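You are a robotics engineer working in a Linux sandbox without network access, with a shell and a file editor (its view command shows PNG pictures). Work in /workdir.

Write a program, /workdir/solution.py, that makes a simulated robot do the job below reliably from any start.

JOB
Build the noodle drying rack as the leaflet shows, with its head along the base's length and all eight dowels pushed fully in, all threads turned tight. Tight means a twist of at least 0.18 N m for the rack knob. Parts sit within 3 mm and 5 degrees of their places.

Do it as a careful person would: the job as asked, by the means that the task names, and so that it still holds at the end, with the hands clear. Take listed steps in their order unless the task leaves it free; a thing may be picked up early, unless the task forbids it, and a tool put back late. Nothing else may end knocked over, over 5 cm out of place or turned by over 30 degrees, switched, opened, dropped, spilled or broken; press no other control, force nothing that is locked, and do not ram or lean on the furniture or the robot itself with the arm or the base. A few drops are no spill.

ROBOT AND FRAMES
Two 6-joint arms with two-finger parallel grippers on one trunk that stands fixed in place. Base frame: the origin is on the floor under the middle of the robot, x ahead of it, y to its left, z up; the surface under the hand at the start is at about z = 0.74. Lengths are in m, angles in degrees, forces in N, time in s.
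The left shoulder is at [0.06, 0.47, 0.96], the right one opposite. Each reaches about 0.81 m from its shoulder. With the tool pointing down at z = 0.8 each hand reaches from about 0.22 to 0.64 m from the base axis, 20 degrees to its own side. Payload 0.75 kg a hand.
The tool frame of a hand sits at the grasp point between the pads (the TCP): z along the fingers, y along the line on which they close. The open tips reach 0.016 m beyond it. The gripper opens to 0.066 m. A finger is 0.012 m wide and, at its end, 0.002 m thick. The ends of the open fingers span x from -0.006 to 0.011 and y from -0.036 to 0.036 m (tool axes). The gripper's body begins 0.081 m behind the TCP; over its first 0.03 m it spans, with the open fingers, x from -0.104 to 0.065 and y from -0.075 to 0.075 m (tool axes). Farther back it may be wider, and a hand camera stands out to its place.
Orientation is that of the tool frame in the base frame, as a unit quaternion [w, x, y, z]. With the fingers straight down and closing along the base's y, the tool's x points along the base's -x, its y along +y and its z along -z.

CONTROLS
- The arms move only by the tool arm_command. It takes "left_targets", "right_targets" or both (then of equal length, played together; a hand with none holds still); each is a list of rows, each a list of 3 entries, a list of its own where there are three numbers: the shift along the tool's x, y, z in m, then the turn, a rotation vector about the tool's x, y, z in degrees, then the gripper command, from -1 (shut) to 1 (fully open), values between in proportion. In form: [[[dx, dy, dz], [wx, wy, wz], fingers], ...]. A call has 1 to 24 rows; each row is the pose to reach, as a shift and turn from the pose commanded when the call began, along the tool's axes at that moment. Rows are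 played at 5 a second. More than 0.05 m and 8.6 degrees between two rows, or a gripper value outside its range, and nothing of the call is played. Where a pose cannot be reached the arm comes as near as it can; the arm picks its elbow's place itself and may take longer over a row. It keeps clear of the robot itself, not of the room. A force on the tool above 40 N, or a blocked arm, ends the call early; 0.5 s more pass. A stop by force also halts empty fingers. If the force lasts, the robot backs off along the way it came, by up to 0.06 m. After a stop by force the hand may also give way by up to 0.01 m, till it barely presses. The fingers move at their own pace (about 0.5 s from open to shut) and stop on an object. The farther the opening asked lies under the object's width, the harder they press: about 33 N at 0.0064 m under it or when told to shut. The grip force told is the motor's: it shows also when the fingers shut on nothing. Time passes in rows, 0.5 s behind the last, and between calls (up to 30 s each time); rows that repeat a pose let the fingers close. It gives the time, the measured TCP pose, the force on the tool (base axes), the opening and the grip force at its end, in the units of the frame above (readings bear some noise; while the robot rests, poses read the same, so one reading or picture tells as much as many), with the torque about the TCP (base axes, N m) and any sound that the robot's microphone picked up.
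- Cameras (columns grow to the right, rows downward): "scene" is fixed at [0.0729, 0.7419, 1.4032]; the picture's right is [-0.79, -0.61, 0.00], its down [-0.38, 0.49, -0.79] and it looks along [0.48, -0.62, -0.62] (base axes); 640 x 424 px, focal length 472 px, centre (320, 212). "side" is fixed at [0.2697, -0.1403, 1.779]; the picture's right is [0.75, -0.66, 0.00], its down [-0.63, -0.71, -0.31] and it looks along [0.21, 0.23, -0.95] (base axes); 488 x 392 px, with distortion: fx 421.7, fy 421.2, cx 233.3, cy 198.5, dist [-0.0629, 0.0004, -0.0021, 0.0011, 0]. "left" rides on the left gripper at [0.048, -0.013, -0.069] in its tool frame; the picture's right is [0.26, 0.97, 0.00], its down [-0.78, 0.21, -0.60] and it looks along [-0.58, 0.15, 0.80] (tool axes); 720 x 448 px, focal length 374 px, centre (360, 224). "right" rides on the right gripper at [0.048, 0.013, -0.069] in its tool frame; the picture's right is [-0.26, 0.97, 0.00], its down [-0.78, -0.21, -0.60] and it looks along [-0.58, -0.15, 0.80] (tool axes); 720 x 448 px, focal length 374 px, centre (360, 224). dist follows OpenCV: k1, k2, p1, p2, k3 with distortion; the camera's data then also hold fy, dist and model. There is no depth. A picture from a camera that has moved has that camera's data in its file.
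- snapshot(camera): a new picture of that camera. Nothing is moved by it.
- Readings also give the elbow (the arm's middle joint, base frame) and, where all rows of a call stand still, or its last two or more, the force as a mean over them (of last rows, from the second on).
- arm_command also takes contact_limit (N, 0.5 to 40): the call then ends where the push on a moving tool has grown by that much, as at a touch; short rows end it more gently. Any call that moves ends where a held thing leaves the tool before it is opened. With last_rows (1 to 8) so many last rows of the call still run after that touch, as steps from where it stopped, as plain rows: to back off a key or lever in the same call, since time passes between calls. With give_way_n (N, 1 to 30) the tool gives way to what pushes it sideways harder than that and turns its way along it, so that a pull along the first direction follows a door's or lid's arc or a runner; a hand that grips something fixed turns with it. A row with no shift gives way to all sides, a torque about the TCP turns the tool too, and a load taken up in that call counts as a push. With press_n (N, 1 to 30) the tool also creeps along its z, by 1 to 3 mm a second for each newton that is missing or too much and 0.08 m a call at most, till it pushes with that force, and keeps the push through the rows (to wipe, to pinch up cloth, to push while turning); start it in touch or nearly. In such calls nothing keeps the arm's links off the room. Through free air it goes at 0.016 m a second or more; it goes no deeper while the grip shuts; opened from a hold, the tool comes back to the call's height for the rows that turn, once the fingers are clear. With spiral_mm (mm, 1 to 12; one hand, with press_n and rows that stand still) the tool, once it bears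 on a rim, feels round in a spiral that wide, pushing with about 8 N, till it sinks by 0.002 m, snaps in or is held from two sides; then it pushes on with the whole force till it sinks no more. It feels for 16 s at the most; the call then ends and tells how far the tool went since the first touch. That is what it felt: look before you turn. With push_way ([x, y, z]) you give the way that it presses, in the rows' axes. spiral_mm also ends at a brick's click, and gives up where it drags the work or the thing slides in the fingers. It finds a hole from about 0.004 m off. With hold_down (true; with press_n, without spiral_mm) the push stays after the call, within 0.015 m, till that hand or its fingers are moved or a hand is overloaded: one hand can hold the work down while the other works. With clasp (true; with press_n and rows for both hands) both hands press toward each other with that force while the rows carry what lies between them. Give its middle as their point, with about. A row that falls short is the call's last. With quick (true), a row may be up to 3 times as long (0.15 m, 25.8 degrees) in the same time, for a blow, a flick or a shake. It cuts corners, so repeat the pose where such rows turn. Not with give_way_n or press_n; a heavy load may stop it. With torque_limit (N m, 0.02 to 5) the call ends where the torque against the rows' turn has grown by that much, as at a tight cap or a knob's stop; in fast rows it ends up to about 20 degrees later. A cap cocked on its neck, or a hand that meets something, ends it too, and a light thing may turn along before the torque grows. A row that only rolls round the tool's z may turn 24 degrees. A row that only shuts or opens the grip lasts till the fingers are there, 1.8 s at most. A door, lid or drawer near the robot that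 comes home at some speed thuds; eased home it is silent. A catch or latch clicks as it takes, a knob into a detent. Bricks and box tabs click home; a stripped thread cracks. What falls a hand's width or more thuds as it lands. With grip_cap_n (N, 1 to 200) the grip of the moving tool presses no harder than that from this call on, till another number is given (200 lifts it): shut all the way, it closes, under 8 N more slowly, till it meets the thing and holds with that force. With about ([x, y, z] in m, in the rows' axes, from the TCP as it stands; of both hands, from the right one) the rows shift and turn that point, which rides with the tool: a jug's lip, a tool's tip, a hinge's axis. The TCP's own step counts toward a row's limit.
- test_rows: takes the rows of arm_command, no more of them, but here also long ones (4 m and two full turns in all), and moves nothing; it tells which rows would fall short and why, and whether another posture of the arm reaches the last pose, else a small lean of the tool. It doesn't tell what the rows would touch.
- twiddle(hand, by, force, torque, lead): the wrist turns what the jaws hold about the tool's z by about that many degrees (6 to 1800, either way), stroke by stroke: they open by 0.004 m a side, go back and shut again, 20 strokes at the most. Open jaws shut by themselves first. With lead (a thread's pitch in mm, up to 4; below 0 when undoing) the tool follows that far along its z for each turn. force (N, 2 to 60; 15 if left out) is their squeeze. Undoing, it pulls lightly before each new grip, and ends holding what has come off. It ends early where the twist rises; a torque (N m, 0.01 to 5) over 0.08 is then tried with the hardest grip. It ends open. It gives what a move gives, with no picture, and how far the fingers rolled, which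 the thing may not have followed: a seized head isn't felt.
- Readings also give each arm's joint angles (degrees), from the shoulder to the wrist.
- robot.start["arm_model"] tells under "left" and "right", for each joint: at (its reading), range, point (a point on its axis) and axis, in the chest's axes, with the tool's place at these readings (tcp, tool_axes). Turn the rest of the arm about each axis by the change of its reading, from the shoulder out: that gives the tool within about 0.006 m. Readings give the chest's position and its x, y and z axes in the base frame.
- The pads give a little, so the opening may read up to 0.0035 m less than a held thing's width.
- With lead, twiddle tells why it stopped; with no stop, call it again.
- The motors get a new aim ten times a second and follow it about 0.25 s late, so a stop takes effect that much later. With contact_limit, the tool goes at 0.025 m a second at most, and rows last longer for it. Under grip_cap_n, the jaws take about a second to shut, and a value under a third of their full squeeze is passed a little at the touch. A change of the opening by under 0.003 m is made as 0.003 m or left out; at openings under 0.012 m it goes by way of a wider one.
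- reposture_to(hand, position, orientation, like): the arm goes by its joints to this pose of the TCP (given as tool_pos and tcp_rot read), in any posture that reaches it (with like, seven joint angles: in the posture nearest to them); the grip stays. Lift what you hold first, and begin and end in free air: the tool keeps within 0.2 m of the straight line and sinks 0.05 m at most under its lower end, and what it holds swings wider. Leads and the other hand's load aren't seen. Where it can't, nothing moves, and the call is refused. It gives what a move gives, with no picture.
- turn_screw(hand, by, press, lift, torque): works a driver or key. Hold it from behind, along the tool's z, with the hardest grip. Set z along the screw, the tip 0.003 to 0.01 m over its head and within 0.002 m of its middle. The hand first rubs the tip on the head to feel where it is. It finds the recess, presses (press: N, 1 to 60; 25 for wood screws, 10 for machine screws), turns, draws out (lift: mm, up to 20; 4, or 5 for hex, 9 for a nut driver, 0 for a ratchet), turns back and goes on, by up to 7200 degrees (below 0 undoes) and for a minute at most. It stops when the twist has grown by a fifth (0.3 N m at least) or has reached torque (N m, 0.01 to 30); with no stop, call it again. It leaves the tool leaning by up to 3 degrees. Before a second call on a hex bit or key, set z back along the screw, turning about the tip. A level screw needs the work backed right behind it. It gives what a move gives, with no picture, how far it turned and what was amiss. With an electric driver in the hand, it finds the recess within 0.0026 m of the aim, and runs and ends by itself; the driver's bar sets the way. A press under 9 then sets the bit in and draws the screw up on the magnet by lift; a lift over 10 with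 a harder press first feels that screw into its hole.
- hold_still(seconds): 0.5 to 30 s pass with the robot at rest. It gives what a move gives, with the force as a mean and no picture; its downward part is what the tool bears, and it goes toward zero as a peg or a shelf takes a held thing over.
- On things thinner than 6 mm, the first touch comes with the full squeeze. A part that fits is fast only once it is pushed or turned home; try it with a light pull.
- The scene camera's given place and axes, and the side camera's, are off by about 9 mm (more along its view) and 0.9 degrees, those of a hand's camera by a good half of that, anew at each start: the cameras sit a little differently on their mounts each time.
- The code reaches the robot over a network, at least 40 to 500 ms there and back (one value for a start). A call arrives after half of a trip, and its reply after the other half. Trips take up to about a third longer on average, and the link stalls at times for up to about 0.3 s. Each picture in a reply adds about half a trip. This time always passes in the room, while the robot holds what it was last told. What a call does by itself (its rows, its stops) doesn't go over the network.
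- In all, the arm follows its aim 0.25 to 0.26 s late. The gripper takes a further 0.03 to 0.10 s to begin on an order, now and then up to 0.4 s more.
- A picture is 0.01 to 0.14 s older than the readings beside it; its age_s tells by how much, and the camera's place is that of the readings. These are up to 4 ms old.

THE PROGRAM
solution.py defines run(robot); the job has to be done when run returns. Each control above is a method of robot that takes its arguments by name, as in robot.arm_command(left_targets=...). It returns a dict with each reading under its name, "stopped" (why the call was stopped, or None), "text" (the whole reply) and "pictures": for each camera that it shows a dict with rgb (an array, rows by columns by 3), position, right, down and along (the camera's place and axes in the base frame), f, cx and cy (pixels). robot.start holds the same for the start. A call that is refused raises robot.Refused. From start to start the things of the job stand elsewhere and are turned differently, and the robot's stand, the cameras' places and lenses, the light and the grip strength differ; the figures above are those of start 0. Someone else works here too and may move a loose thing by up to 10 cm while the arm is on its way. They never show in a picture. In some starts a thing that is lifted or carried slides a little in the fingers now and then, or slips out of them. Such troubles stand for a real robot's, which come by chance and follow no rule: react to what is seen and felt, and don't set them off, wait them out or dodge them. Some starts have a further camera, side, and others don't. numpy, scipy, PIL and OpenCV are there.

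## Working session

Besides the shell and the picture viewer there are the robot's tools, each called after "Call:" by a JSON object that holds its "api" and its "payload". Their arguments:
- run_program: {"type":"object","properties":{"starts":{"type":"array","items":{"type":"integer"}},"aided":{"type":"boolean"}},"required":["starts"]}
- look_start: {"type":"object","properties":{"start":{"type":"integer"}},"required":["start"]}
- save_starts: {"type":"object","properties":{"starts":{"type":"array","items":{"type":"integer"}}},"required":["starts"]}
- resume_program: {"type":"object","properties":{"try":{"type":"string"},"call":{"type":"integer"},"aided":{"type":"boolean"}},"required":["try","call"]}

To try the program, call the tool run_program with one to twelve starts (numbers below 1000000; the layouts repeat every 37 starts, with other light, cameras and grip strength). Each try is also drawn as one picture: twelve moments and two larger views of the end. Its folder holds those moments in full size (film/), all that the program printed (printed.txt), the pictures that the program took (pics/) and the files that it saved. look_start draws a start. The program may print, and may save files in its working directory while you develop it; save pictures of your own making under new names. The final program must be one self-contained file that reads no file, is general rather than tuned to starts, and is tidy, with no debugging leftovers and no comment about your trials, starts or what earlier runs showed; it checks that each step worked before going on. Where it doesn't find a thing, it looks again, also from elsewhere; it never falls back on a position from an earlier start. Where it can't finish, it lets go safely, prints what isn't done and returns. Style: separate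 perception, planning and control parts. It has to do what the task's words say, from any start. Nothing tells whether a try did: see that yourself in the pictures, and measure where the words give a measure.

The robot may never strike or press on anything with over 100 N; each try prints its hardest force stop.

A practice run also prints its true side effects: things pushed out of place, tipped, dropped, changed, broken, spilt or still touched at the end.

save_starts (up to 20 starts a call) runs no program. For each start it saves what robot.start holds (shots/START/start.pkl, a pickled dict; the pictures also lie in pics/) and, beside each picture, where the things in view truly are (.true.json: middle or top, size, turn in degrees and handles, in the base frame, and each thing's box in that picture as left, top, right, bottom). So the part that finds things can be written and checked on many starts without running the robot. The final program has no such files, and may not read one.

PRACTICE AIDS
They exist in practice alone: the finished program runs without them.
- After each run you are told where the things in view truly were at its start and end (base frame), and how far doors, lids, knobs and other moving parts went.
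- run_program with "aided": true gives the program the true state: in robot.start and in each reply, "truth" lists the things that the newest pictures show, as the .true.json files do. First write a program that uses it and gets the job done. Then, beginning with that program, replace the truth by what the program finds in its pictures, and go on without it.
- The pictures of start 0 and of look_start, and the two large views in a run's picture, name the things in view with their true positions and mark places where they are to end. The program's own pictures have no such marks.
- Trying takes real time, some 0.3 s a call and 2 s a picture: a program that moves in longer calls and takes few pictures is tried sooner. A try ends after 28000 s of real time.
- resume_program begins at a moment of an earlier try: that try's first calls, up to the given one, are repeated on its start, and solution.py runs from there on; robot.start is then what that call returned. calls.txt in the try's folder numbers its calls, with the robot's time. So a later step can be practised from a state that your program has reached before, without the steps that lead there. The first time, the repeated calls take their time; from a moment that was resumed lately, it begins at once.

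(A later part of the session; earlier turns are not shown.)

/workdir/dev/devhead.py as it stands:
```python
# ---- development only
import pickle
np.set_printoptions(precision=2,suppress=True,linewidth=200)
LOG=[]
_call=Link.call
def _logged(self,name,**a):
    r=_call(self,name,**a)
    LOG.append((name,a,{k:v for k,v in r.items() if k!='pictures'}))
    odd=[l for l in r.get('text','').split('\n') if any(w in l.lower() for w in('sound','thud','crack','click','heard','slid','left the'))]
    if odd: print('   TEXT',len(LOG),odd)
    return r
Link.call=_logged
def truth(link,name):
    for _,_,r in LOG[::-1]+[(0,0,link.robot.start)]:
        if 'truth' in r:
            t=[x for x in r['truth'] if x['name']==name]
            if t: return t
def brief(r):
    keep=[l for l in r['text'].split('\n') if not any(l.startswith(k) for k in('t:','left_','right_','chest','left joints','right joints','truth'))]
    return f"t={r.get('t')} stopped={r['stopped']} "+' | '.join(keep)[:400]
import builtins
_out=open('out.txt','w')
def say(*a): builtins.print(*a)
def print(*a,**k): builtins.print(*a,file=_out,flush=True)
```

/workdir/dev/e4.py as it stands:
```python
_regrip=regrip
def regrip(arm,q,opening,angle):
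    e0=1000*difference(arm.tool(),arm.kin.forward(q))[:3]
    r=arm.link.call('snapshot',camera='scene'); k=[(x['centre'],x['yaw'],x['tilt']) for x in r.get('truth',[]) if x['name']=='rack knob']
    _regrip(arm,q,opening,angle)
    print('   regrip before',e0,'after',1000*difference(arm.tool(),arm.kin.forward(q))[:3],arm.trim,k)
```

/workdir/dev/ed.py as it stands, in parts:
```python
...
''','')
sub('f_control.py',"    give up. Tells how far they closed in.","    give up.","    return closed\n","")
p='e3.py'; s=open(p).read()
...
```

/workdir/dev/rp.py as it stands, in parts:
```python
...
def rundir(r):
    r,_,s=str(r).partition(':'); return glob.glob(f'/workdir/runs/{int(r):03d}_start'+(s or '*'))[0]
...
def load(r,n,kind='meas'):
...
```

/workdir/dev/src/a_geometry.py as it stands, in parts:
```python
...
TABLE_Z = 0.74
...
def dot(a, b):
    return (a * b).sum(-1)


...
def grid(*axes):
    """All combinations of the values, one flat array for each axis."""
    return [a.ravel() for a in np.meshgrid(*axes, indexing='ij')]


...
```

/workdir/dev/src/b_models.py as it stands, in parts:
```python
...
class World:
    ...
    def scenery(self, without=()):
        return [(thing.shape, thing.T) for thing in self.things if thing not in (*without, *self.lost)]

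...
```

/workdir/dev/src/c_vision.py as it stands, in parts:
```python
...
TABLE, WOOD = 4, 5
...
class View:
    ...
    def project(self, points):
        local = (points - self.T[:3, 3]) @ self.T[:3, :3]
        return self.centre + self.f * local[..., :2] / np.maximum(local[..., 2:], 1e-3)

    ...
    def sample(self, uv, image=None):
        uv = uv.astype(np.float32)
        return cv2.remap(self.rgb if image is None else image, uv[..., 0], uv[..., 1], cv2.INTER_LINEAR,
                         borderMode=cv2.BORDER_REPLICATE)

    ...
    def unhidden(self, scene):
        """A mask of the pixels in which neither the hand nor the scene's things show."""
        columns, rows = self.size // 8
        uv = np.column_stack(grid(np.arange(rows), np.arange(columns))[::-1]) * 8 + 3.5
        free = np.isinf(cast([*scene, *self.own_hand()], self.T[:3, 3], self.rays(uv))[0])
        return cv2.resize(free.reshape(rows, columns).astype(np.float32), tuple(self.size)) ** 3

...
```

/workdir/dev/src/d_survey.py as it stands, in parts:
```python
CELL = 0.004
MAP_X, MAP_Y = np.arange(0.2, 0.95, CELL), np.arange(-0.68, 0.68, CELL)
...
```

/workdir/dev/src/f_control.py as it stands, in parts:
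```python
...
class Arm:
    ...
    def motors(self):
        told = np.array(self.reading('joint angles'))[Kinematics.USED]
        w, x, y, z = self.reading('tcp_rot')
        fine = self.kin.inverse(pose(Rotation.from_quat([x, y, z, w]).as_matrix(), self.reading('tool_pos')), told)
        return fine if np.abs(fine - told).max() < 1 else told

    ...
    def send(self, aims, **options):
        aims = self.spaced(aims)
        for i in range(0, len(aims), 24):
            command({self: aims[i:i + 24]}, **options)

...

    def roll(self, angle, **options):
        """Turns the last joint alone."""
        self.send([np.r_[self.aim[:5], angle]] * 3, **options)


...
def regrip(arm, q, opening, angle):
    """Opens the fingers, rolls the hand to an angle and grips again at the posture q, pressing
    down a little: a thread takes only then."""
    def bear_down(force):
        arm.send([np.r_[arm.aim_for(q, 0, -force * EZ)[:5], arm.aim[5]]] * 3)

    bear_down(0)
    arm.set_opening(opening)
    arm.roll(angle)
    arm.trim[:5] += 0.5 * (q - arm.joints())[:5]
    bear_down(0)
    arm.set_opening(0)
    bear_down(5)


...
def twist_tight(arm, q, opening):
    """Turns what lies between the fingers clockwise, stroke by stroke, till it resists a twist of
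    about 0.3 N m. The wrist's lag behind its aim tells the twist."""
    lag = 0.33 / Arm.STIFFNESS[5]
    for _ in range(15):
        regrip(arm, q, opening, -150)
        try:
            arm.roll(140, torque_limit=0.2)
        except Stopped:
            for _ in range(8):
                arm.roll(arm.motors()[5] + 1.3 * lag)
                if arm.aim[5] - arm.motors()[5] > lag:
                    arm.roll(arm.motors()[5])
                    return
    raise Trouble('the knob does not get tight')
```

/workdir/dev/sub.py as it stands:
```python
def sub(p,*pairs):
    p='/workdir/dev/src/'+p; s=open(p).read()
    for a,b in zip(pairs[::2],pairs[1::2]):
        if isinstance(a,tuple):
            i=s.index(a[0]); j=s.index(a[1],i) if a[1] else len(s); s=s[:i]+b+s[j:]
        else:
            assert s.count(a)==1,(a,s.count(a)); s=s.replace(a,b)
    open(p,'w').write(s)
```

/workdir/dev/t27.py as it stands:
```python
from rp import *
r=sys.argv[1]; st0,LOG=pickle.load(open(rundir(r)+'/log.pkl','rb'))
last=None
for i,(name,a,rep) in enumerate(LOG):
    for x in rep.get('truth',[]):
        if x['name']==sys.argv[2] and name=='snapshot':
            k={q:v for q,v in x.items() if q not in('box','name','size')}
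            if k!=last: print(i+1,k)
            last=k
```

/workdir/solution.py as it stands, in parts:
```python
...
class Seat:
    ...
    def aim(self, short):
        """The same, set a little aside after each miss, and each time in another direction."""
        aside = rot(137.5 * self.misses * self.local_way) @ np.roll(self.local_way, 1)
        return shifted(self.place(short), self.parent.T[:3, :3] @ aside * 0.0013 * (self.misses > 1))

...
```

```bash
cd /workdir/runs; d=$(ls -d */ | tail -1); echo $d; cut -c1-220 $d/out.txt
```

```text
034_start23/
== 6 the knob tight call 216 t=502.9 real 0
   [220] measure head 66/67x6/6 d=[ 0.1  0.3 -1. ] 0.3deg knob 53/57x49/53 d=[-0.1  1.  -0. ] 0.3deg relerr [-0.1  0.8  1. ]
   regrip before [-0.52 -0.59 -0.12] after [-0.02  0.32 -1.44] [ 0.02 -0.25  0.24  0.01 -0.07 -0.01] [([0.366, 0.042, 0.988], -148.0, 0)]
   regrip before [-0.71  0.82 -1.02] after [-0.01  0.1   3.73] [ 0.02 -0.13 -0.17 -0.04  0.17 -0.01] [([0.365, 0.043, 0.989], 143.0, 1)]
   regrip before [-0.5   0.39  3.26] after [-0.2   0.11  2.65] [ 0.    0.09 -0.2   0.02  0.24 -0.01] [([0.365, 0.042, 0.988], 73.0, 0)]
   regrip before [-0.1   0.1   2.66] after [0.3  0.31 2.07] [ 0.03  0.18 -0.15 -0.04  0.13 -0.01] [([0.365, 0.042, 0.988], 2.0, 0)]
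   regrip before [-0.2   0.3   2.16] after [-0.   -0.2   2.23] [ 0.02  0.21  0.03 -0.01 -0.12 -0.01] [([0.365, 0.042, 0.988], -69.0, 0)]
   regrip before [0.49 0.21 2.05] after [ 0.19 -0.19  2.32] [ 0.02  0.37 -0.05  0.01 -0.07 -0.01] [([0.366, 0.041, 0.988], -139.0, 0)]
   regrip before [-0.11  0.51  2.45] after [ 0.2  -0.5   2.92] [ 0.02  0.57 -0.06 -0.01 -0.   -0.01] [([0.366, 0.042, 0.988], 151.0, 0)]
   regrip before [ 0.19 -0.2   3.02] after [0.28 0.22 1.33] [ 0.03  0.71  0.01 -0.03 -0.13 -0.01] [([0.366, 0.042, 0.988], 80.0, 1)]
   regrip before [0.58 0.32 1.25] after [0.39 0.11 0.47] [ 0.06  0.79 -0.07 -0.01 -0.   -0.01] [([0.366, 0.042, 0.988], 11.0, 0)]
   regrip before [ 0.7  -0.8   0.19] after [ 0.59 -0.39  0.56] [ 0.07  0.73  0.13  0.02 -0.1  -0.01] [([0.366, 0.042, 0.988], -62.0, 0)]
   regrip before [ 0.31 -1.31  0.69] after [-0.31  0.31 -2.2 ] [ 0.06  0.65 -0.06 -0.02  0.04 -0.01] [([0.366, 0.041, 0.988], -132.0, 0)]
   regrip before [ 0.1  -0.3  -4.64] after [ 0.19  0.02 -1.71] [ 0.06  0.33 -0.06  0.03  0.   -0.01] [([0.366, 0.041, 0.989], 156.0, 1)]
   regrip before [-0.01 -0.39 -1.63] after [ 0.28 -0.39 -0.35] [ 0.06  0.23 -0.18 -0.02  0.1  -0.01] [([0.366, 0.041, 0.988], 86.0, 1)]
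   regrip before [ 0.19 -0.39 -0.43] after [0.   0.09 1.7 ] [ 0.07  0.23 -0.16 -0.07  0.04 -0.01] [([0.366, 0.041, 0.988], 16.0, 0)]
   regrip before [0.29 0.1  1.  ] after [ 0.19  0.01 -0.14] [ 0.07  0.23 -0.19 -0.07  0.01 -0.01] [([0.366, 0.042, 0.988], -54.0, 0)]
      roll 0.0 at 0.2 gap 0.0515 [-0.13, -0.02, 0.03]
the knob tight: the knob does not get tight
   [350] measure head 69/69x6/6 d=[ 0.2 -0.   0.1] 0.3deg knob 52/57x48/53 d=[0.1 0.2 0.8] 0.3deg relerr [-0.1  0.3  0.6]
   regrip before [ 0.33 -0.34  0.01] after [ 0.55 -0.45  1.84] [ 0.09  0.21  0.01 -0.05 -0.25  0.21] [([0.366, 0.042, 0.988], -124.0, 0)]
   regrip before [-0.16 -0.05  1.62] after [ 0.04 -0.24 -0.56] [ 0.07  0.27 -0.2   0.01 -0.02  0.21] [([0.366, 0.042, 0.988], 165.0, 0)]
   regrip before [ 0.05 -0.35 -0.64] after [0.44 0.26 1.45] [ 0.08  0.27  0.06  0.03 -0.15  0.21] [([0.366, 0.042, 0.988], 95.0, 0)]
   regrip before [ 0.26 -0.86  1.14] after [ 0.34 -0.45  1.22] [ 0.06  0.3   0.24  0.09 -0.19  0.21] [([0.366, 0.041, 0.988], 24.0, 0)]
   regrip before [ 0.05 -0.84  1.18] after [ 0.04 -0.15  2.01] [ 0.06  0.4   0.31  0.07 -0.27  0.21] [([0.366, 0.041, 0.988], -46.0, 0)]
   regrip before [ 0.44 -0.65  1.79] after [ 0.14 -0.04 -0.75] [ 0.06  0.38  0.55  0.06 -0.49  0.21] [([0.366, 0.041, 0.988], -116.0, 0)]
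   regrip before [ 0.42  0.08 -1.  ] after [ 0.13 -0.33 -0.9 ] [ 0.08  0.35  0.52  0.13 -0.42  0.21] [([0.366, 0.041, 0.988], 173.0, 0)]
   regrip before [ 0.33 -0.33 -0.9 ] after [ 0.23 -0.34 -0.69] [ 0.08  0.35  0.36  0.04 -0.28  0.21] [([0.366, 0.041, 0.988], 104.0, 0)]
   regrip before [ 0.53 -0.04 -0.76] after [ 0.03  0.06 -2.45] [ 0.08  0.21  0.39  0.16 -0.27  0.21] [([0.366, 0.041, 0.988], 34.0, 0)]
   regrip before [-0.76 -0.04 -2.55] after [ 0.03 -0.34 -1.4 ] [ 0.06  0.12  0.39  0.07 -0.27  0.21] [([0.365, 0.042, 0.988], -36.0, 1)]
   regrip before [ 0.12 -0.34 -1.32] after [ 0.22  0.07 -1.39] [ 0.1   0.06  0.39  0.11 -0.32  0.21] [([0.366, 0.041, 0.988], -106.0, 0)]
   regrip before [-0.56 -0.15 -1.05] after [-0.17  0.28 -2.09] [ 0.09 -0.13  0.65  0.09 -0.39  0.21] [([0.366, 0.042, 0.989], -175.0, 1)]
   regrip before [-0.97  1.07 -0.79] after [ 0.13 -0.04  0.4 ] [ 0.12 -0.16  0.76  0.09 -0.55  0.21] [([0.365, 0.043, 0.99], 116.0, 1)]
   regrip before [-0.37  0.26  0.4 ] after [-0.26  0.47  1.51] [ 0.13 -0.11  1.04  0.07 -0.72  0.21] [([0.366, 0.042, 0.988], 44.0, 0)]
   regrip before [-0.45 -0.24  1.48] after [-0.55 -0.05  0.72] [ 0.09  0.04  0.88  0.09 -0.58  0.21] [([0.365, 0.042, 0.988], -26.0, 0)]
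      roll 0.0 at -0.0 gap 0.052 [-0.02, 0.06, 0.0]
the knob tight: the knob does not get tight
   [481] measure head 67/68x6/6 d=[ 0.   0.1 -0.1] 0.8deg knob 51/57x47/53 d=[-0.4  0.6  0.6] 0.2deg relerr [-0.3  0.5  0.8]
   regrip before [ 0.11 -0.82  0.51] after [ 0.31 -0.53  3.71] [ 0.09 -0.21  0.82  0.18 -0.53  0.12] [([0.366, 0.042, 0.988], -97.0, 0)]
   regrip before [-0.09 -0.73  3.55] after [ 0.21 -0.33  3.3 ] [ 0.12 -0.06  1.09  0.06 -0.63  0.12] [([0.366, 0.041, 0.988], -166.0, 0)]
   regrip before [0.2  0.17 3.22] after [0.01 0.18 1.94] [ 0.1   0.04  1.03  0.14 -0.65  0.12] [([0.366, 0.042, 0.988], 123.0, 0)]
   regrip before [-0.09 -0.93  1.99] after [-0.29 -0.01 -0.86] [ 0.1  -0.01  1.18  0.13 -0.74  0.12] [([0.366, 0.041, 0.988], 53.0, 0)]
   regrip before [-0.1  -0.01 -1.17] after [ 0.01 -0.02 -0.35] [ 0.12 -0.02  1.19  0.07 -0.69  0.12] [([0.366, 0.042, 0.988], -19.0, 0)]
   regrip before [-0.19 -0.22 -0.34] after [ 0.01  0.28 -0.49] [ 0.13 -0.02  1.12  0.06 -0.72  0.12] [([0.365, 0.042, 0.988], -90.0, 0)]
   regrip before [-0.1  -0.01 -0.67] after [0.   0.39 0.04] [ 0.14 -0.09  1.27  0.1  -0.82  0.12] [([0.366, 0.041, 0.988], -161.0, 0)]
   regrip before [ 0.01 -0.62  0.02] after [-0.19 -0.02  0.74] [ 0.14 -0.06  1.32  0.08 -0.91  0.12] [([0.366, 0.041, 0.988], 129.0, 0)]
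   regrip before [ 0.31 -0.73  0.83] after [ 0.2  -0.01 -1.06] [ 0.16 -0.18  1.46  0.12 -0.96  0.12] [([0.366, 0.041, 0.988], 58.0, 0)]
   regrip before [-0.79  0.19 -1.27] after [-0.19 -0.11 -2.23] [ 0.16 -0.2   1.29  0.07 -0.81  0.12] [([0.365, 0.042, 0.988], -12.0, 0)]
   regrip before [-0.69  0.38 -2.03] after [-0.09 -0.11 -2.13] [ 0.15 -0.28  1.17  0.06 -0.69  0.12] [([0.365, 0.042, 0.989], -82.0, 1)]
   regrip before [-0.19 -0.72 -2.16] after [-0.2  -0.   -2.57] [ 0.14 -0.33  1.14  0.1  -0.73  0.12] [([0.366, 0.041, 0.988], -153.0, 0)]
   regrip before [-0.3   0.79 -1.53] after [ 0.3  -0.02 -0.06] [ 0.14 -0.4   1.26  0.13 -0.81  0.12] [([0.366, 0.042, 0.989], 138.0, 1)]
   regrip before [ 0.4  -1.02 -0.11] after [-1.    0.69 -1.86] [ 0.16 -0.47  1.15  0.08 -0.68  0.12] [([0.366, 0.041, 0.988], 67.0, 0)]
   regrip before [-0.09  0.09 -2.34] after [ 0.2  -0.31 -0.47] [ 0.19 -0.51  1.29  0.07 -0.86  0.12] [([0.366, 0.042, 0.988], -3.0, 0)]
      roll 0.0 at 0.2 gap 0.0515 [-0.08, -0.01, 0.06]
the knob tight: the knob does not get tight
   [612] measure head 68/68x7/7 d=[-0.  -0.3  0.1] 0.2deg knob 53/57x49/53 d=[-0.5  0.1  0.3] 0.1deg relerr [-0.4 -0.6  0.3]
      roll 0.0 at -0.4 gap 0.0515 [-0.14, -0.21, 0.04]
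the knob tight: the left hand does not get to its place
   [633] measure head 68/68x7/7 d=[ 0.1 -0.1 -0. ] 0.1deg knob 53/57x49/53 d=[-0.5  0.3  0.4] 0.1deg relerr [-0.6 -0.5  0.4]
   regrip before [ 0.19 -0.46 -0.56] after [ 0.29 -0.16 -0.16] [ 0.12 -0.96  1.45  0.05 -0.94  0.01] [([0.366, 0.042, 0.988], -74.0, 0)]
   regrip before [-1.19  0.64  0.46] after [-0.4  -0.05  1.  ] [ 0.1  -0.89  1.45  0.08 -0.88  0.01] [([0.365, 0.043, 0.989], -144.0, 0)]
   regrip before [-0.6   0.94  2.05] after [-0.3   0.45  1.14] [ 0.13 -0.76  1.49  0.02 -0.93  0.01] [([0.365, 0.043, 0.989], 142.0, 0)]
   regrip before [-0.4   0.34  0.94] after [-0.3   0.54  1.25] [ 0.13 -0.6   1.3   0.   -0.81  0.01] [([0.366, 0.042, 0.988], 72.0, 0)]
   regrip before [-0.8   0.74  1.35] after [0.3  0.04 0.86] [ 0.14 -0.51  1.23 -0.05 -0.8   0.01] [([0.365, 0.042, 0.988], 1.0, 0)]
   regrip before [-0.42  0.74  0.83] after [ 0.3  -0.06  1.35] [ 0.16 -0.49  1.58  0.01 -1.07  0.01] [([0.365, 0.042, 0.988], -70.0, 0)]
   regrip before [ 0.3  -0.36  1.33] after [-0.2  -0.05 -0.65] [ 0.15 -0.41  1.57  0.04 -1.1   0.01] [([0.366, 0.042, 0.988], -141.0, 0)]
   regrip before [-0.31 -0.05 -0.68] after [-0.11  0.46 -2.04] [ 0.16 -0.42  1.38 -0.01 -0.94  0.01] [([0.366, 0.041, 0.988], 149.0, 0)]
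   regrip before [-0.99  0.44 -1.9 ] after [ 0.4  -0.36 -0.24] [ 0.15 -0.53  1.43  0.02 -1.    0.01] [([0.365, 0.042, 0.989], 79.0, 1)]
   regrip before [-0.1  -0.76 -0.38] after [-0.    0.15 -1.13] [ 0.2  -0.58  1.39  0.01 -1.    0.01] [([0.366, 0.041, 0.988], 8.0, 0)]
   regrip before [-0.79 -0.37 -0.95] after [-0.2  -0.36 -0.18] [ 0.18 -0.6   1.39  0.01 -1.05  0.01] [([0.365, 0.042, 0.988], -63.0, 0)]
   regrip before [ 0.01 -0.66 -0.26] after [-0.2  -0.07 -0.03] [ 0.16 -0.56  1.33 -0.01 -0.96  0.01] [([0.366, 0.041, 0.988], -133.0, 0)]
   regrip before [-0.29 -0.28  0.09] after [ 0.19  0.35 -1.52] [ 0.18 -0.65  1.35 -0.06 -0.92  0.01] [([0.366, 0.041, 0.988], 157.0, 0)]
   regrip before [-0.4   0.64 -1.4 ] after [ 0.11 -0.06  0.27] [ 0.15 -0.69  1.45 -0.03 -0.94  0.01] [([0.365, 0.042, 0.989], 87.0, 1)]
   regrip before [-0.79  0.33  0.59] after [ 0.2  -0.55  0.11] [ 0.12 -0.7   1.48  0.04 -1.03  0.01] [([0.365, 0.042, 0.989], 16.0, 0)]
      roll 0.0 at 0.1 gap 0.0517 [-0.26, -0.1, 0.01]
the knob tight: the knob does not get tight
   [761] measure head 67/68x7/7 d=[-0.2 -0.1 -0.1] 0.1deg knob 51/57x47/53 d=[-0.6  0.9  0.6] 0.3deg relerr [-0.3 -0.   0.7]
   regrip before [ 0.61 -0.4  -0.4 ] after [ 0.02 -0.09  0.17] [ 0.1  -1.09  1.37  0.09 -1.09 -0.04] [([0.366, 0.042, 0.988], -54.0, 0)]
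   regrip before [-0.18  0.2   0.2 ] after [ 0.01 -0.09  0.64] [ 0.1  -0.96  1.6   0.06 -1.13 -0.04] [([0.366, 0.042, 0.988], -124.0, 0)]
   regrip before [0.01 0.31 0.76] after [-0.18  0.39  3.29] [ 0.13 -0.67  1.42  0.03 -0.99 -0.04] [([0.365, 0.042, 0.988], 165.0, 0)]
   regrip before [0.12 0.2  3.26] after [0.21 0.1  3.06] [ 0.13 -0.52  1.49  0.05 -0.99 -0.04] [([0.366, 0.042, 0.988], 95.0, 0)]
   regrip before [-0.08 -0.4   2.83] after [-0.38 -0.01  2.49] [ 0.11 -0.31  1.38  0.08 -0.96 -0.04] [([0.366, 0.041, 0.988], 25.0, 0)]
   regrip before [0.21 0.5  2.67] after [0.31 0.2  1.97] [ 0.13 -0.23  1.44  0.06 -1.02 -0.04] [([0.366, 0.042, 0.988], -45.0, 0)]
   regrip before [0.1  0.3  1.94] after [0.12 0.   0.97] [ 0.14 -0.13  1.39  0.09 -0.94 -0.04] [([0.366, 0.042, 0.988], -116.0, 0)]
   regrip before [-0.18 -0.31  0.78] after [ 0.11 -0.61 -0.04] [ 0.13 -0.2   1.54  0.08 -1.02 -0.04] [([0.365, 0.041, 0.988], 174.0, 0)]
   regrip before [-0.08 -0.4  -0.12] after [-0.39  0.11 -2.4 ] [ 0.13 -0.23  1.4  -0.01 -0.93 -0.04] [([0.366, 0.041, 0.988], 104.0, 0)]
   regrip before [ 0.11 -0.39 -2.22] after [ 0.9  -0.29 -1.01] [ 0.14 -0.36  1.5  -0.06 -1.03 -0.04] [([0.366, 0.041, 0.988], 34.0, 0)]
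   regrip before [-0.19 -0.1  -1.12] after [ 0.11  0.42 -2.2 ] [ 0.11 -0.39  1.5   0.02 -1.06 -0.04] [([0.366, 0.042, 0.988], -36.0, 0)]
   regrip before [ 0.01  0.21 -2.08] after [ 0.32 -0.61  0.9 ] [ 0.11 -0.44  1.69  0.04 -1.15 -0.04] [([0.366, 0.042, 0.988], -107.0, 1)]
   regrip before [-0.29 -0.3   0.74] after [-0.18  0.1   1.97] [ 0.1  -0.35  1.71  0.07 -1.21 -0.04] [([0.366, 0.042, 0.988], -177.0, 0)]
   regrip before [0.21 0.21 1.76] after [ 0.31 -0.2   0.97] [ 0.09 -0.26  1.64  0.11 -1.27 -0.04] [([0.366, 0.042, 0.988], 112.0, 0)]
   regrip before [0.3  0.21 0.94] after [ 0.21 -0.49  0.13] [ 0.09 -0.22  1.8   0.09 -1.3  -0.04] [([0.366, 0.041, 0.988], 41.0, 0)]
      roll 0.0 at 0.1 gap 0.0515 [-0.1, -0.08, 0.04]
the knob tight: the knob does not get tight
   [890] measure head 67/67x6/6 d=[0.4 0.1 0.2] 0.4deg knob 53/57x49/53 d=[0.  0.4 0.5] 0.2deg relerr [-0.4 -0.6  0.3]
   regrip before [-0.02 -0.28  0.39] after [ 1.17 -0.45 -0.63] [ 0.1  -0.75  1.65  0.01 -1.35 -0.13] [([0.366, 0.042, 0.988], -29.0, 0)]
   regrip before [ 0.49 -1.28 -0.51] after [ 0.58 -0.67 -0.9 ] [ 0.09 -0.82  1.83  0.04 -1.33 -0.13] [([0.367, 0.042, 0.988], -99.0, 0)]
   regrip before [-0.71 -0.26 -1.24] after [0.28 0.34 0.21] [ 0.1  -0.76  1.69 -0.02 -1.22 -0.13] [([0.366, 0.042, 0.988], -169.0, 0)]
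   regrip before [-0.62  0.03  0.27] after [ 0.39 -0.17  1.9 ] [ 0.09 -0.68  1.78  0.05 -1.29 -0.13] [([0.365, 0.042, 0.988], 120.0, 0)]
   regrip before [-0.21 -0.17  1.98] after [-0.11 -0.37  1.64] [ 0.05 -0.61  1.85  0.07 -1.38 -0.13] [([0.366, 0.042, 0.988], 50.0, 0)]
   regrip before [-0.22  0.14  1.65] after [ 0.09 -0.17  1.97] [ 0.05 -0.46  1.85  0.09 -1.33 -0.13] [([0.366, 0.042, 0.988], -21.0, 0)]
   regrip before [-0.51  0.13  1.88] after [0.08 0.13 1.08] [ 0.05 -0.35  1.77  0.07 -1.28 -0.13] [([0.366, 0.042, 0.988], -91.0, 0)]
   regrip before [-0.32 -0.17  1.06] after [ 0.08 -0.27  2.06] [ 0.05 -0.25  1.65  0.07 -1.34 -0.13] [([0.366, 0.042, 0.988], -161.0, 0)]
   regrip before [ 0.19 -0.37  1.97] after [0.08 0.03 0.6 ] [ 0.05 -0.16  1.57  0.05 -1.36 -0.13] [([0.366, 0.042, 0.988], 129.0, 0)]
   regrip before [ 0.39 -0.88  0.79] after [ 0.77 -0.16 -0.8 ] [ 0.05 -0.15  1.52  0.12 -1.22 -0.13] [([0.367, 0.041, 0.988], 59.0, 0)]
   regrip before [-0.12 -0.57 -0.94] after [-0.72  0.44 -1.8 ] [ 0.05 -0.26  1.57  0.11 -1.17 -0.13] [([0.366, 0.042, 0.988], -12.0, 0)]
   regrip before [-0.11 -1.48 -1.54] after [ 0.48 -0.68  0.39] [ 0.06 -0.36  1.78  0.06 -1.32 -0.13] [([0.366, 0.041, 0.988], -82.0, 0)]
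   regrip before [-0.61 -0.28  0.39] after [ 0.28 -0.27  1.76] [ 0.03 -0.39  1.8   0.1  -1.41 -0.13] [([0.365, 0.042, 0.988], -152.0, 0)]
   regrip before [-0.31 -0.37  1.75] after [-0.22  0.74  0.2 ] [ 0.03 -0.33  1.73  0.13 -1.44 -0.13] [([0.366, 0.042, 0.988], 139.0, 0)]
   regrip before [0.17 0.35 0.06] after [ 0.18  0.54 -0.09] [ 0.07 -0.23  1.56  0.11 -1.28 -0.13] [([0.366, 0.042, 0.988], 67.0, 0)]
      roll 0.0 at 0.4 gap 0.0517 [-0.02, 0.01, 0.04]
the knob tight: the knob does not get tight
Not done: the knob tight and all that follows it.
```

```bash
cd /workdir/dev; python - <<'E'
from sub import sub
sub('f_control.py','''    def roll(self, angle, **options):
        """Turns the last joint alone."""
        self.send([np.r_[self.aim[:5], angle]] * 3, **options)
''','''    def rolled(self):
        """The last joint's angle, counted clockwise as seen along the fingers."""
        return self.kin.sense * self.motors()[5]

    def roll(self, angle, **options):
        """Turns the last joint alone, to such an angle."""
        self.send([np.r_[self.aim[:5], self.kin.sense * angle]] * 3, **options)
''',
'''    down a little: a thread takes only then."""''','''    down a little so that a thread takes."""''',
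'arm.trim[:5] += 0.5 * (q','arm.trim[:5] += 0.3 * (q',
'''                arm.roll(arm.motors()[5] + 1.3 * lag)
                if arm.aim[5] - arm.motors()[5] > lag:
                    arm.roll(arm.motors()[5])
                    return
''','''                asked = arm.rolled() + 1.3 * lag
                arm.roll(asked)
                if asked - arm.rolled() > lag:
                    arm.roll(arm.rolled())
                    return
''')
E
sed -i 's/if angle!=-150 and abs(self.motors()\[5\]-140)>1: print(f.      roll {angle:.1f} at {self.motors()\[5\]:.1f}/if angle!=-150 and abs(self.rolled()-140)>1: print(f'"'"'      roll {angle:.1f} at {self.rolled():.1f}/' e3.py; grep -n "angle!=" e3.py
cat src/*.py devhead.py e3.py e4.py > ../solution.py
```

```text
69:        if angle!=-150 and abs(self.rolled()-140)>1: print(f'      roll {angle:.1f} at {self.rolled():.1f} gap {self.gap()}',LOG[-1][2].get(self.side+'_ft_torque'))
```

Call:
{"api": "resume_program", "payload": {"try": "033_start23", "call": 216, "aided": true}}

```text
start 23: the program ran to its end; ended at 668 s after 91 calls; force stops 0; side effects: none; picture: runs/035_start23/film.png
truly, at the start (base frame, m): rack base middle [0.535, 0.04, 0.757], turned -14.0 degrees; rack post middle [0.329, 0.269, 0.755], turned 78.0 degrees; rack head middle [0.296, -0.265, 0.755], turned 7.0 degrees; dowel middle [0.469, 0.292, 0.764], turned -99.0 degrees; dowel middle [0.506, 0.286, 0.764], turned -99.0 degrees; dowel middle [0.544, 0.28, 0.764], turned -99.0 degrees; dowel middle [0.581, 0.274, 0.764], turned -99.0 degrees; dowel middle [0.475, -0.199, 0.764], turned -90.0 degrees; dowel middle [0.514, -0.199, 0.764], turned -90.0 degrees; dowel middle [0.552, -0.198, 0.764], turned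 -90.0 degrees; dowel middle [0.59, -0.198, 0.764], turned -90.0 degrees; rack knob middle [0.371, 0.095, 0.753], turned 120.0 degrees; dowel rest middle [0.524, 0.283, 0.751], turned -99.0 degrees; dowel rest middle [0.533, -0.199, 0.751], turned -90.0 degrees
truly, at the end (base frame, m): rack base middle [0.366, 0.042, 0.757], turned -80.0 degrees; rack post middle [0.366, 0.042, 0.865], turned -82.0 degrees; rack head middle [0.366, 0.042, 0.955], turned -81.0 degrees; dowel middle [0.469, 0.292, 0.764], turned -99.0 degrees; dowel middle [0.506, 0.286, 0.764], turned -99.0 degrees; dowel middle [0.544, 0.28, 0.764], turned -99.0 degrees; dowel middle [0.581, 0.274, 0.764], turned -99.0 degrees; dowel middle [0.475, -0.199, 0.764], turned -90.0 degrees; dowel middle [0.514, -0.199, 0.764], turned -90.0 degrees; dowel middle [0.552, -0.198, 0.764], turned -90.0 degrees; dowel middle [0.59, -0.198, 0.764], turned -90.0 degrees; rack knob middle [0.366, 0.042, 0.983], turned 159.0 degrees; dowel rest middle [0.533, -0.199, 0.751], turned -90.0 degrees; dowel rest middle [0.524, 0.283, 0.751], turned -99.0 degrees
calls 307 real 142 The rack is built. |
```

```bash
cd /workdir/runs; d=$(ls -d */ | tail -1); echo $d; cut -c1-220 $d/out.txt | head -60
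```

```text
035_start23/
== 6 the knob tight call 216 t=502.9 real 0
   [220] measure head 64/66x6/6 d=[-0.1  0.3 -0.9] 0.2deg knob 53/57x49/53 d=[-0.2  1.   0.2] 0.3deg relerr [0.  0.8 1.1]
   regrip before [-0.24  0.28 -0.39] after [-0.44  0.27  0.3 ] [ 0.04  0.05 -0.13  0.03  0.07  0.  ] [([0.366, 0.042, 0.988], -148.0, 0)]
   regrip before [-0.05  0.17 -0.28] after [ 0.36 -0.14  0.93] [ 0.05  0.06 -0.09  0.05  0.06  0.  ] [([0.365, 0.042, 0.988], -77.0, 0)]
   regrip before [ 0.06 -0.14  0.22] after [-0.24 -0.03 -0.47] [ 0.05  0.07 -0.15 -0.    0.12  0.  ] [([0.366, 0.041, 0.987], -6.0, 0)]
   regrip before [ 0.45 -0.23 -1.05] after [-0.15  0.67  0.03] [ 0.05  0.08 -0.17 -0.02  0.14  0.  ] [([0.366, 0.041, 0.986], 64.0, 0)]
   regrip before [ 0.15  0.78 -0.36] after [-0.14  0.18 -0.38] [ 0.04  0.08 -0.14  0.    0.16  0.  ] [([0.365, 0.043, 0.986], 137.0, 0)]
   regrip before [ 0.16  0.47 -0.82] after [-0.24 -0.13  0.69] [ 0.01  0.07 -0.01  0.02  0.07  0.  ] [([0.366, 0.042, 0.985], -153.0, 0)]
   regrip before [ 0.46 -0.13 -0.05] after [-0.25  0.68 -0.48] [ 0.02  0.1  -0.08  0.03  0.08  0.  ] [([0.366, 0.042, 0.984], -82.0, 0)]
   regrip before [ 0.34  0.98 -1.04] after [ 0.45 -0.13  0.3 ] [ 0.02  0.09 -0.05  0.05  0.1   0.  ] [([0.366, 0.043, 0.983], -11.0, 0)]
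   [292] STOP a move was stopped: stopped in row 11 (left hand): the torque grew by the amount asked; the commanded pose is now the measured one
      roll 140.0 at 31.3 gap 0.0325 [-0.01, -0.04, -0.09]
      roll 33.9 at 33.7 gap 0.0325 [-0.31, -0.4, 0.1]
      roll 36.3 at 34.7 gap 0.0325 [0.24, 0.26, 0.35]
      roll 37.3 at 36.2 gap 0.0325 [0.39, 0.26, 0.22]
      roll 38.8 at 36.8 gap 0.0325 [0.23, 0.19, 0.45]
      roll 39.4 at 37.6 gap 0.0325 [0.24, 0.25, 0.46]
      roll 40.2 at 38.1 gap 0.0325 [0.15, 0.15, 0.45]
      roll 38.1 at 37.9 gap 0.0325 [-0.17, -0.14, 0.1]
      roll 0.0 at 0.2 gap 0.0515 [0.21, 0.07, -0.04]
   [307] measure head 209/254x98/112 d=[ 0.5 -2.7 -0.6] 2.3deg knob 116/123x98/105 d=[ 0.4 -2.7 -3.2] 0.1deg relerr [ 0.1 -0.  -0. ]
   [307-307] inspect [-5.03  0.17]
The rack is built.
```

```bash
cd /workdir/dev; export OMP_NUM_THREADS=1; python t27.py 33:15 'rack base' | cut -c1-200 | tail -22;  python t27.py 33:15 'rack head' | cut -c1-200 | tail -22; grep -n "missed\|press\|^== 1\|^== [789]" ../runs/033_start15/out.txt | cut -c1-200
```

```text
6 {'centre': [0.575, 0.033, 0.757], 'yaw': 40.0, 'tilt': 0, 'foot_top_z': [0.74, 0.774]}
119 {'centre': [0.374, -0.081, 0.756], 'yaw': 90.0, 'tilt': 1, 'foot_top_z': [0.737, 0.774]}
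241 {'centre': [0.379, -0.08, 0.756], 'yaw': 78.0, 'tilt': 1, 'foot_top_z': [0.737, 0.775]}
652 {'centre': [0.38, -0.08, 0.756], 'yaw': 77.0, 'tilt': 1, 'foot_top_z': [0.737, 0.775]}
6 {'centre': [0.415, -0.247, 0.755], 'yaw': -11.0, 'tilt': 0, 'foot_top_z': [0.74, 0.77]}
106 {'centre': [0.377, -0.336, 0.755], 'yaw': -121.0, 'tilt': 0, 'foot_top_z': [0.74, 0.77]}
142 {'centre': [0.374, -0.081, 1.012], 'yaw': -90.0, 'tilt': 0, 'foot_top_z': [0.997, 1.027]}
144 {'centre': [0.375, -0.081, 1.012], 'yaw': -90.0, 'tilt': 0, 'foot_top_z': [0.997, 1.028]}
156 {'centre': [0.371, -0.081, 0.954], 'yaw': -90.0, 'tilt': 1, 'foot_top_z': [0.937, 0.97]}
241 {'centre': [0.376, -0.08, 0.954], 'yaw': -104.0, 'tilt': 1, 'foot_top_z': [0.937, 0.971]}
254 {'centre': [0.376, -0.08, 0.954], 'yaw': -102.0, 'tilt': 1, 'foot_top_z': [0.937, 0.971]}
328 {'centre': [0.376, -0.08, 0.954], 'yaw': -103.0, 'tilt': 1, 'foot_top_z': [0.937, 0.971]}
370 {'centre': [0.376, -0.08, 0.954], 'yaw': -102.0, 'tilt': 1, 'foot_top_z': [0.937, 0.971]}
419 {'centre': [0.376, -0.08, 0.954], 'yaw': -103.0, 'tilt': 1, 'foot_top_z': [0.937, 0.971]}
6:== 1 finding all parts call 50 t=109.0 real 140
67:== 7 dowel 1 into the left side call 238 t=530.4 real 505
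76:   [277] press 16.3 | 3:1.9 3:5.1 3:9.6 3:15.4 3:15.9 6:16.0 9:16.2 12:16.3 15:16.2 15:15.6 | drift [3.2 3.4 1.2]
79:== 8 dowel 2 into the left side call 283 t=618.7 real 590
88:   [322] press 20.2 | 3:4.0 3:9.5 3:15.6 3:20.3 3:20.7 6:20.9 9:21.1 12:21.8 15:22.1 18:22.1 18:20.2 | drift [3.7 2.1 2.1]
91:== 9 dowel 3 into the left side call 328 t=703.6 real 664
101:   [364] press 16.5 | 3:4.8 3:11.9 3:16.5 3:16.6 6:16.4 9:16.6 12:17.2 15:20.4 15:22.3 15:24.2 15:25.6 15:24.9 | drift [3.1 2.1 2.1]
104:== 10 dowel 4 into the left side call 370 t=783.1 real 742
113:   [414] press 20.9 | 3:-0.1 6:0.3 9:0.5 12:0.5 12:-0.3 | drift [1.9 0.8 0.4]
114:dowel 4 into the left side: the dowel missed its hole
118:dowel 4 into the left side: the dowel missed its hole
123:   [459] press 18.6 | 3:6.6 3:16.2 3:20.0 3:20.5 6:20.5 9:20.5 12:20.5 15:21.0 15:19.8 | drift [3.8 2.1 2.2]
126:== 11 dowel 1 into the right side call 465 t=962.9 real 918
135:   [506] press 19.4 | 3:2.8 3:7.4 3:11.9 3:15.2 3:18.8 3:20.1 6:20.3 9:20.5 12:20.8 15:23.2 15:25.4 15:27.6 15:27.3 | drift [1.7 3.8 2.3]
138:== 12 dowel 2 into the right side call 512 t=1056.0 real 1012
147:   [556] press 21.4 | 3:2.9 3:5.5 3:9.1 3:12.3 3:16.8 3:20.6 3:20.9 6:21.3 9:22.1 12:22.2 15:24.3 15:26.5 15:28.0 15:29.5 15:28.9 | drift [1.9 4.8 2.4]
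150:== 13 dowel 3 into the right side call 562 t=1148.7 real 1108
159:   [602] press 23.1 | 3:0.9 6:11.0 6:22.1 6:22.5 9:22.9 12:23.5 15:24.3 18:27.7 18:31.4 18:30.9 | drift [3.3 7.3 6.5]
162:== 14 dowel 4 into the right side call 608 t=1237.7 real 1196
171:   [646] press 20.0 | 3:0.7 6:0.5 9:19.7 9:22.2 9:22.7 12:22.9 15:24.2 18:28.8 18:28.2 | drift [ 5.3 18.  10.5]
174:== 15 the hands clear call 652 t=1326.2 real 1283
```

View /workdir/runs/033_start15/film.png

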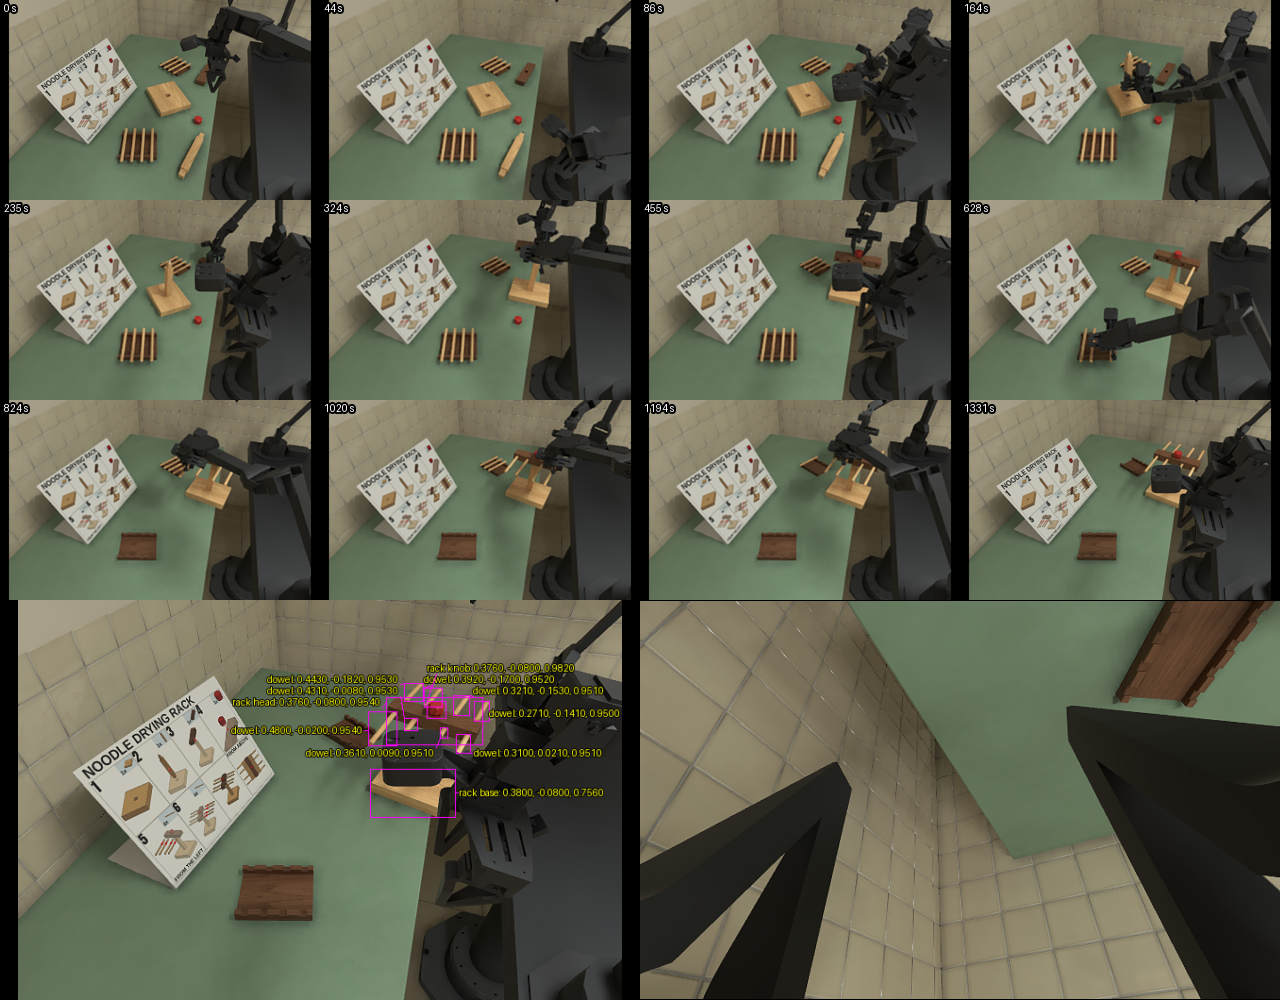

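```bash
cd /workdir/dev; cat rp.py; cat t23.py | head -40; ls ../runs/033_start15 | head -20; cat off.py | head -120
```

```text
# replay of saved measurements
from dv import *
SH={x.name:x for x in World.COUNTS}
def rundir(r):
    r,_,s=str(r).partition(':'); return glob.glob(f'/workdir/runs/{int(r):03d}_start'+(s or '*'))[0]
class StillArm(Arm):
    def motors(s): return s.q
    def gap(s): return s.g
def load(r,n,kind='meas'):
    d=rundir(r); ws,vs,idx,hands,arms=pickle.load(open(f'{d}/{kind}_{n}.pkl','rb'))
    st0=pickle.load(open(sorted(glob.glob(d+'/state_*.pkl'))[0],'rb'))[0]
    link=ReplayLink(st0); A={}
    for h in('left','right'):
        a=A[h]=StillArm(link,h); a.offsets,a.mount,a.g,T=arms[h]; a.q=a.kin.inverse(T)-a.offsets
    W=World(list(A.values()))
    for name,T,local,h,fitted,lost in ws:
        t=Thing(SH[name],local); t.holder=A.get(h); W.things.append(t); W.fitted+=[t]*(fitted>0); W.lost+=[t]*lost
    V=[]
    for k,T in vs:
        png,f,c,m,g,side=pickle.load(open(f'{d}/view_{k}.pkl','rb')); a=A[side]; q,g0=a.q,a.g; a.q,a.g=m,g
        v=View(a,dict(rgb=cv2.imdecode(png,1),f=f,cx=c[0]+.5,cy=c[1]+.5),np.zeros(3)); v.n=k; a.q,a.g=q,g0; V.append(v)
    things=[W.things[i] for i in idx]
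    H=[h for a in W.arms for h in a.hand() if any(np.abs(h[1]-T).max()<1e-4 for T in hands)]
    return W,V,things,H
def crop(im,v,p,half=60,scale=1.5):
    c=((v.project(p)+.5)*scale).astype(int); h=int(half*scale); im=np.pad(im,((h,h),(h,h),(0,0)))
    c=np.clip(c,0,[im.shape[1]-2*h,im.shape[0]-2*h]); return im[c[1]:c[1]+2*h,c[0]:c[0]+2*h]
def gam(im,g=.6): return (255*(im/255.)**g).astype(np.uint8)
def state(r,i):
    d=rundir(r); st0,_,n,arms,ws=pickle.load(open(f'{d}/state_{i}.pkl','rb')); link=ReplayLink(st0); A={}
    for h,x in zip(('left','right'),arms):
        a=A[h]=StillArm(link,h); a.offsets,a.mount,a.aim,a.trim,a.opening=x[:5]; a.q=a.aim; a.g=a.opening or .011
    W=World(list(A.values()))
    for name,T,local,h,fitted,lost in ws:
        t=Thing(SH[name],local); t.holder=A.get(h); W.things.append(t); W.fitted+=[t]*(fitted>0); W.lost+=[t]*lost
    return W
from rp import *
from multiprocessing import Pool
TN={'base':'rack base','post':'rack post','head':'rack head','knob':'rack knob'}
def one(a):
    r,n,truths=a
    W,V,th,H=load(r,n); B=measure(W,V,th,H); e=None
    def tr(t):
        c=[x for x in truths if x['name']==TN.get(t.name,t.name)]
        if c:
            x=min(c,key=lambda x:norm(np.array(x['centre'])-t.T[:3,3]))
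            if norm(np.array(x['centre'])-t.T[:3,3])<.025: return np.array(x['centre'])
    if len(th)==2 and th[1].holder and tr(th[0]) is not None and tr(th[1]) is not None: e=1000*(B[1].T[:3,3]-B[0].T[:3,3]-tr(th[1])+tr(th[0]))
    return r,n,[(b.shape.name,int(b.matched),int(b.shown),int(sum(b.crosswise)),len(b.crosswise),b.confirmed()) for b in B[:2]],e
J=[]
for r in sys.argv[1:]:
    d=rundir(r); st0,LOG=pickle.load(open(d+'/log.pkl','rb')); n0=pickle.load(open(sorted(glob.glob(d+'/state_*.pkl'),key=lambda f:int(f.split('_')[-1][:-4]))[0],'rb'))[2]
    for f in glob.glob(d+'/meas_*.pkl'):
        n=int(f.split('_')[-1][:-4]); J.append((r,n,[x for _,_,q in LOG[max(0,n-n0-6):n-n0][::-1] for x in q.get('truth',[])]))
R=Pool(2).map(one,J)
sh=sorted((m/max(s,1),r,n,nm,m,s) for r,n,B,e in R for nm,m,s,*_ in B if nm!='dowel rest')
print(len(R),'low shares',[f'{r}/{n} {nm} {m}/{s}' for _,r,n,nm,m,s in sh[:10]],'mean',np.mean([x[0] for x in sh]))
for k in('post','head','knob','dowel'):
    E=np.array([e for r,n,B,e in R if e is not None and B[1][0]==k])
    if len(E): print(k,len(E),'mean',E.mean(0),'rms',np.sqrt((E**2).mean(0)),'max',np.abs(E).max(0))

print('low cross',[f'{r}/{n} {nm} {m}/{s} x {a}/{b} {ok}' for _,r,n,nm,m,s,a,b,ok in sorted(((a+2)/(b+1e-9),r,n,nm,m,s,a,b,ok) for r,n,B,e in R for nm,m,s,a,b,ok in B if nm!='dowel rest')[:22]])
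calls.txt
film
film.png
find_50.pkl
log.pkl
meas_106.pkl
meas_129.pkl
meas_131.pkl
meas_133.pkl
meas_137.pkl
meas_145.pkl
meas_157.pkl
meas_160.pkl
meas_163.pkl
meas_166.pkl
meas_176.pkl
meas_184.pkl
meas_187.pkl
meas_241.pkl
meas_245.pkl
# offline run of the planner: perfect arms, true places
exec(open("/workdir/dev/dl.py").read())
import traceback
class Sim(Arm):
    def anchor(s): s.aim=s.q
    def motors(s): return s.q
    def gap(s): return s.g
    def aim_for(s,q,*a): return q
    def grips(s,w): s.g=w; return True
    def send(s,aims,**o):
        N[0]+=1; N[1]+=len(s.spaced(aims)); s.q=s.aim=aims[-1]
        if s.opening: s.g=s.opening
def offline(s):
    global Arm,measure,stand_out,press_between,twist_tight,N
    st=start(s); R=FakeRobot(st); Arm=Sim; J=Job(R); W=J.world; N=[0,0]; log=[]
    for a in J.arms: a.q=np.array(st[a.side+'_joint angles'])[Kinematics.USED]; a.g=FULL_GAP; a.anchor(); J.cameras[a].view=lambda:0
    W.things=LAY[s]=[Thing(SH[n],T) for n,T in LAYOUTS[s]]
    W.fitted.append(W.one(BASE))
    def measure(world,views,things,hands=()):
        B=[Body(t.shape,t.T,np.eye(6)) for t in things]
        for b in B: b.matched=b.shown=50
        return B
    press_between=lambda a,b,way,travel,most:a.glide(shifted(a.tool(),way*travel)); stand_out=lambda *a:0
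    twist_tight=lambda *a:0
    J.survey=J.park_all
    sa,sl,tk=J.set_aside,J.slide,J.take
    J.set_aside=lambda t,*a:(log.append('aside:'+t.name),sa(t,*a))
    J.slide=lambda g,w:(log.append(f'slide{g.arm.side[0]}({w[-1,0,3]:.2f},{w[-1,1,3]:.2f},{wrap(yaw_of(w[-1]),180):.0f};{wrap(yaw_of(w[-1])-yaw_of(w[0])):.0f})'),sl(g,w))
    J.take=lambda g:(log.append(f'{g.thing.name[0]}{g.arm.side[0].upper()}{g.cost:.0f}'),tk(g))
    t0=time.time()
    try:
        for name,step in J.steps(): step()
    except Trouble as e:
        log.append(f'FAIL {name}: {e}')
        if len(sys.argv)==2:
            tb=sys.exc_info()[2]; ex=[]
            while tb:
                f=tb.tb_frame; print(f.f_code.co_name,tb.tb_lineno,end=' > '); tb=tb.tb_next
                if f.f_code.co_name=='plan_route': L=f.f_locals; ex=[(L['arm'],L['goal'])]; print(L['start'],L['goal'],L['ends'])
            plot(W,ex)
    print(s,*log,N,f'{time.time()-t0:.0f}s',flush=True)
    return J
SH={x.name:x for x in World.COUNTS}; LAY={}
LAYOUTS=pickle.load(open('/workdir/dev/layouts.pkl','rb'))
if __name__=='__main__':
    for s in (map(int,sys.argv[1:]) if sys.argv[1:] else range(37)): offline(s)
```

```bash
cd /workdir/dev; export OMP_NUM_THREADS=1; cat > t28.py <<'E'
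from rp import *
ims=[]
def table_plan(views,scenery):
    cells=np.column_stack(grid(np.arange(.1,.5,CELL),MAP_Y,[TABLE_Z])).reshape(-1,len(MAP_Y),3)
    total,weights=0,.3
    for view in views:
        maps=cv2.copyMakeBorder(np.dstack([view.looks[...,TABLE],view.unhidden(scenery)]),1,1,1,1,cv2.BORDER_CONSTANT)
        green,seen=np.moveaxis(view.sample(view.project(cells)+1,maps),-1,0)
        away=cells-view.T[:3,3]; w=seen*(away[...,2]/dot(away,away))**2
        total,weights=total+w*(2*green-1),weights+w
    return total/weights
for r in sys.argv[1:]:
    d=rundir(r); n=min(int(f.split('_')[-1][:-4]) for f in glob.glob(d+'/find_*.pkl'))
    W,V,_,_=load(r,n,'find')
    for v,(k,T) in zip(V,pickle.load(open(f'{d}/find_{n}.pkl','rb'))[1]): v.T=T
    P=table_plan(V,W.scenery()); im=np.clip(128+127*P,0,255).astype(np.uint8)[::-1,::-1]; im=np.dstack([im]*3)
    for x in(.2,.25,.3): im[len(P)-1-int(round((x-.1)/CELL)),::4]=(255,0,0)
    im=np.ascontiguousarray(im); cv2.putText(im,r,(2,12),0,.4,(255,0,255)); ims.append(im)
ims+=[ims[0]*0]*(-len(ims)%4)
M=np.vstack([np.hstack(ims[i:i+4]) for i in range(0,len(ims),4)]); cv2.imwrite('/workdir/v/m.png',M[...,::-1])
E
python t28.py 32:1 32:4 32:5 32:6 32:8 32:10 32:11 32:12 32:13 32:14 33:7 33:9 33:15 33:16 33:17 33:18 33:19 33:20 33:21 33:22 33:23 33:24
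```

```text
(no output)
```

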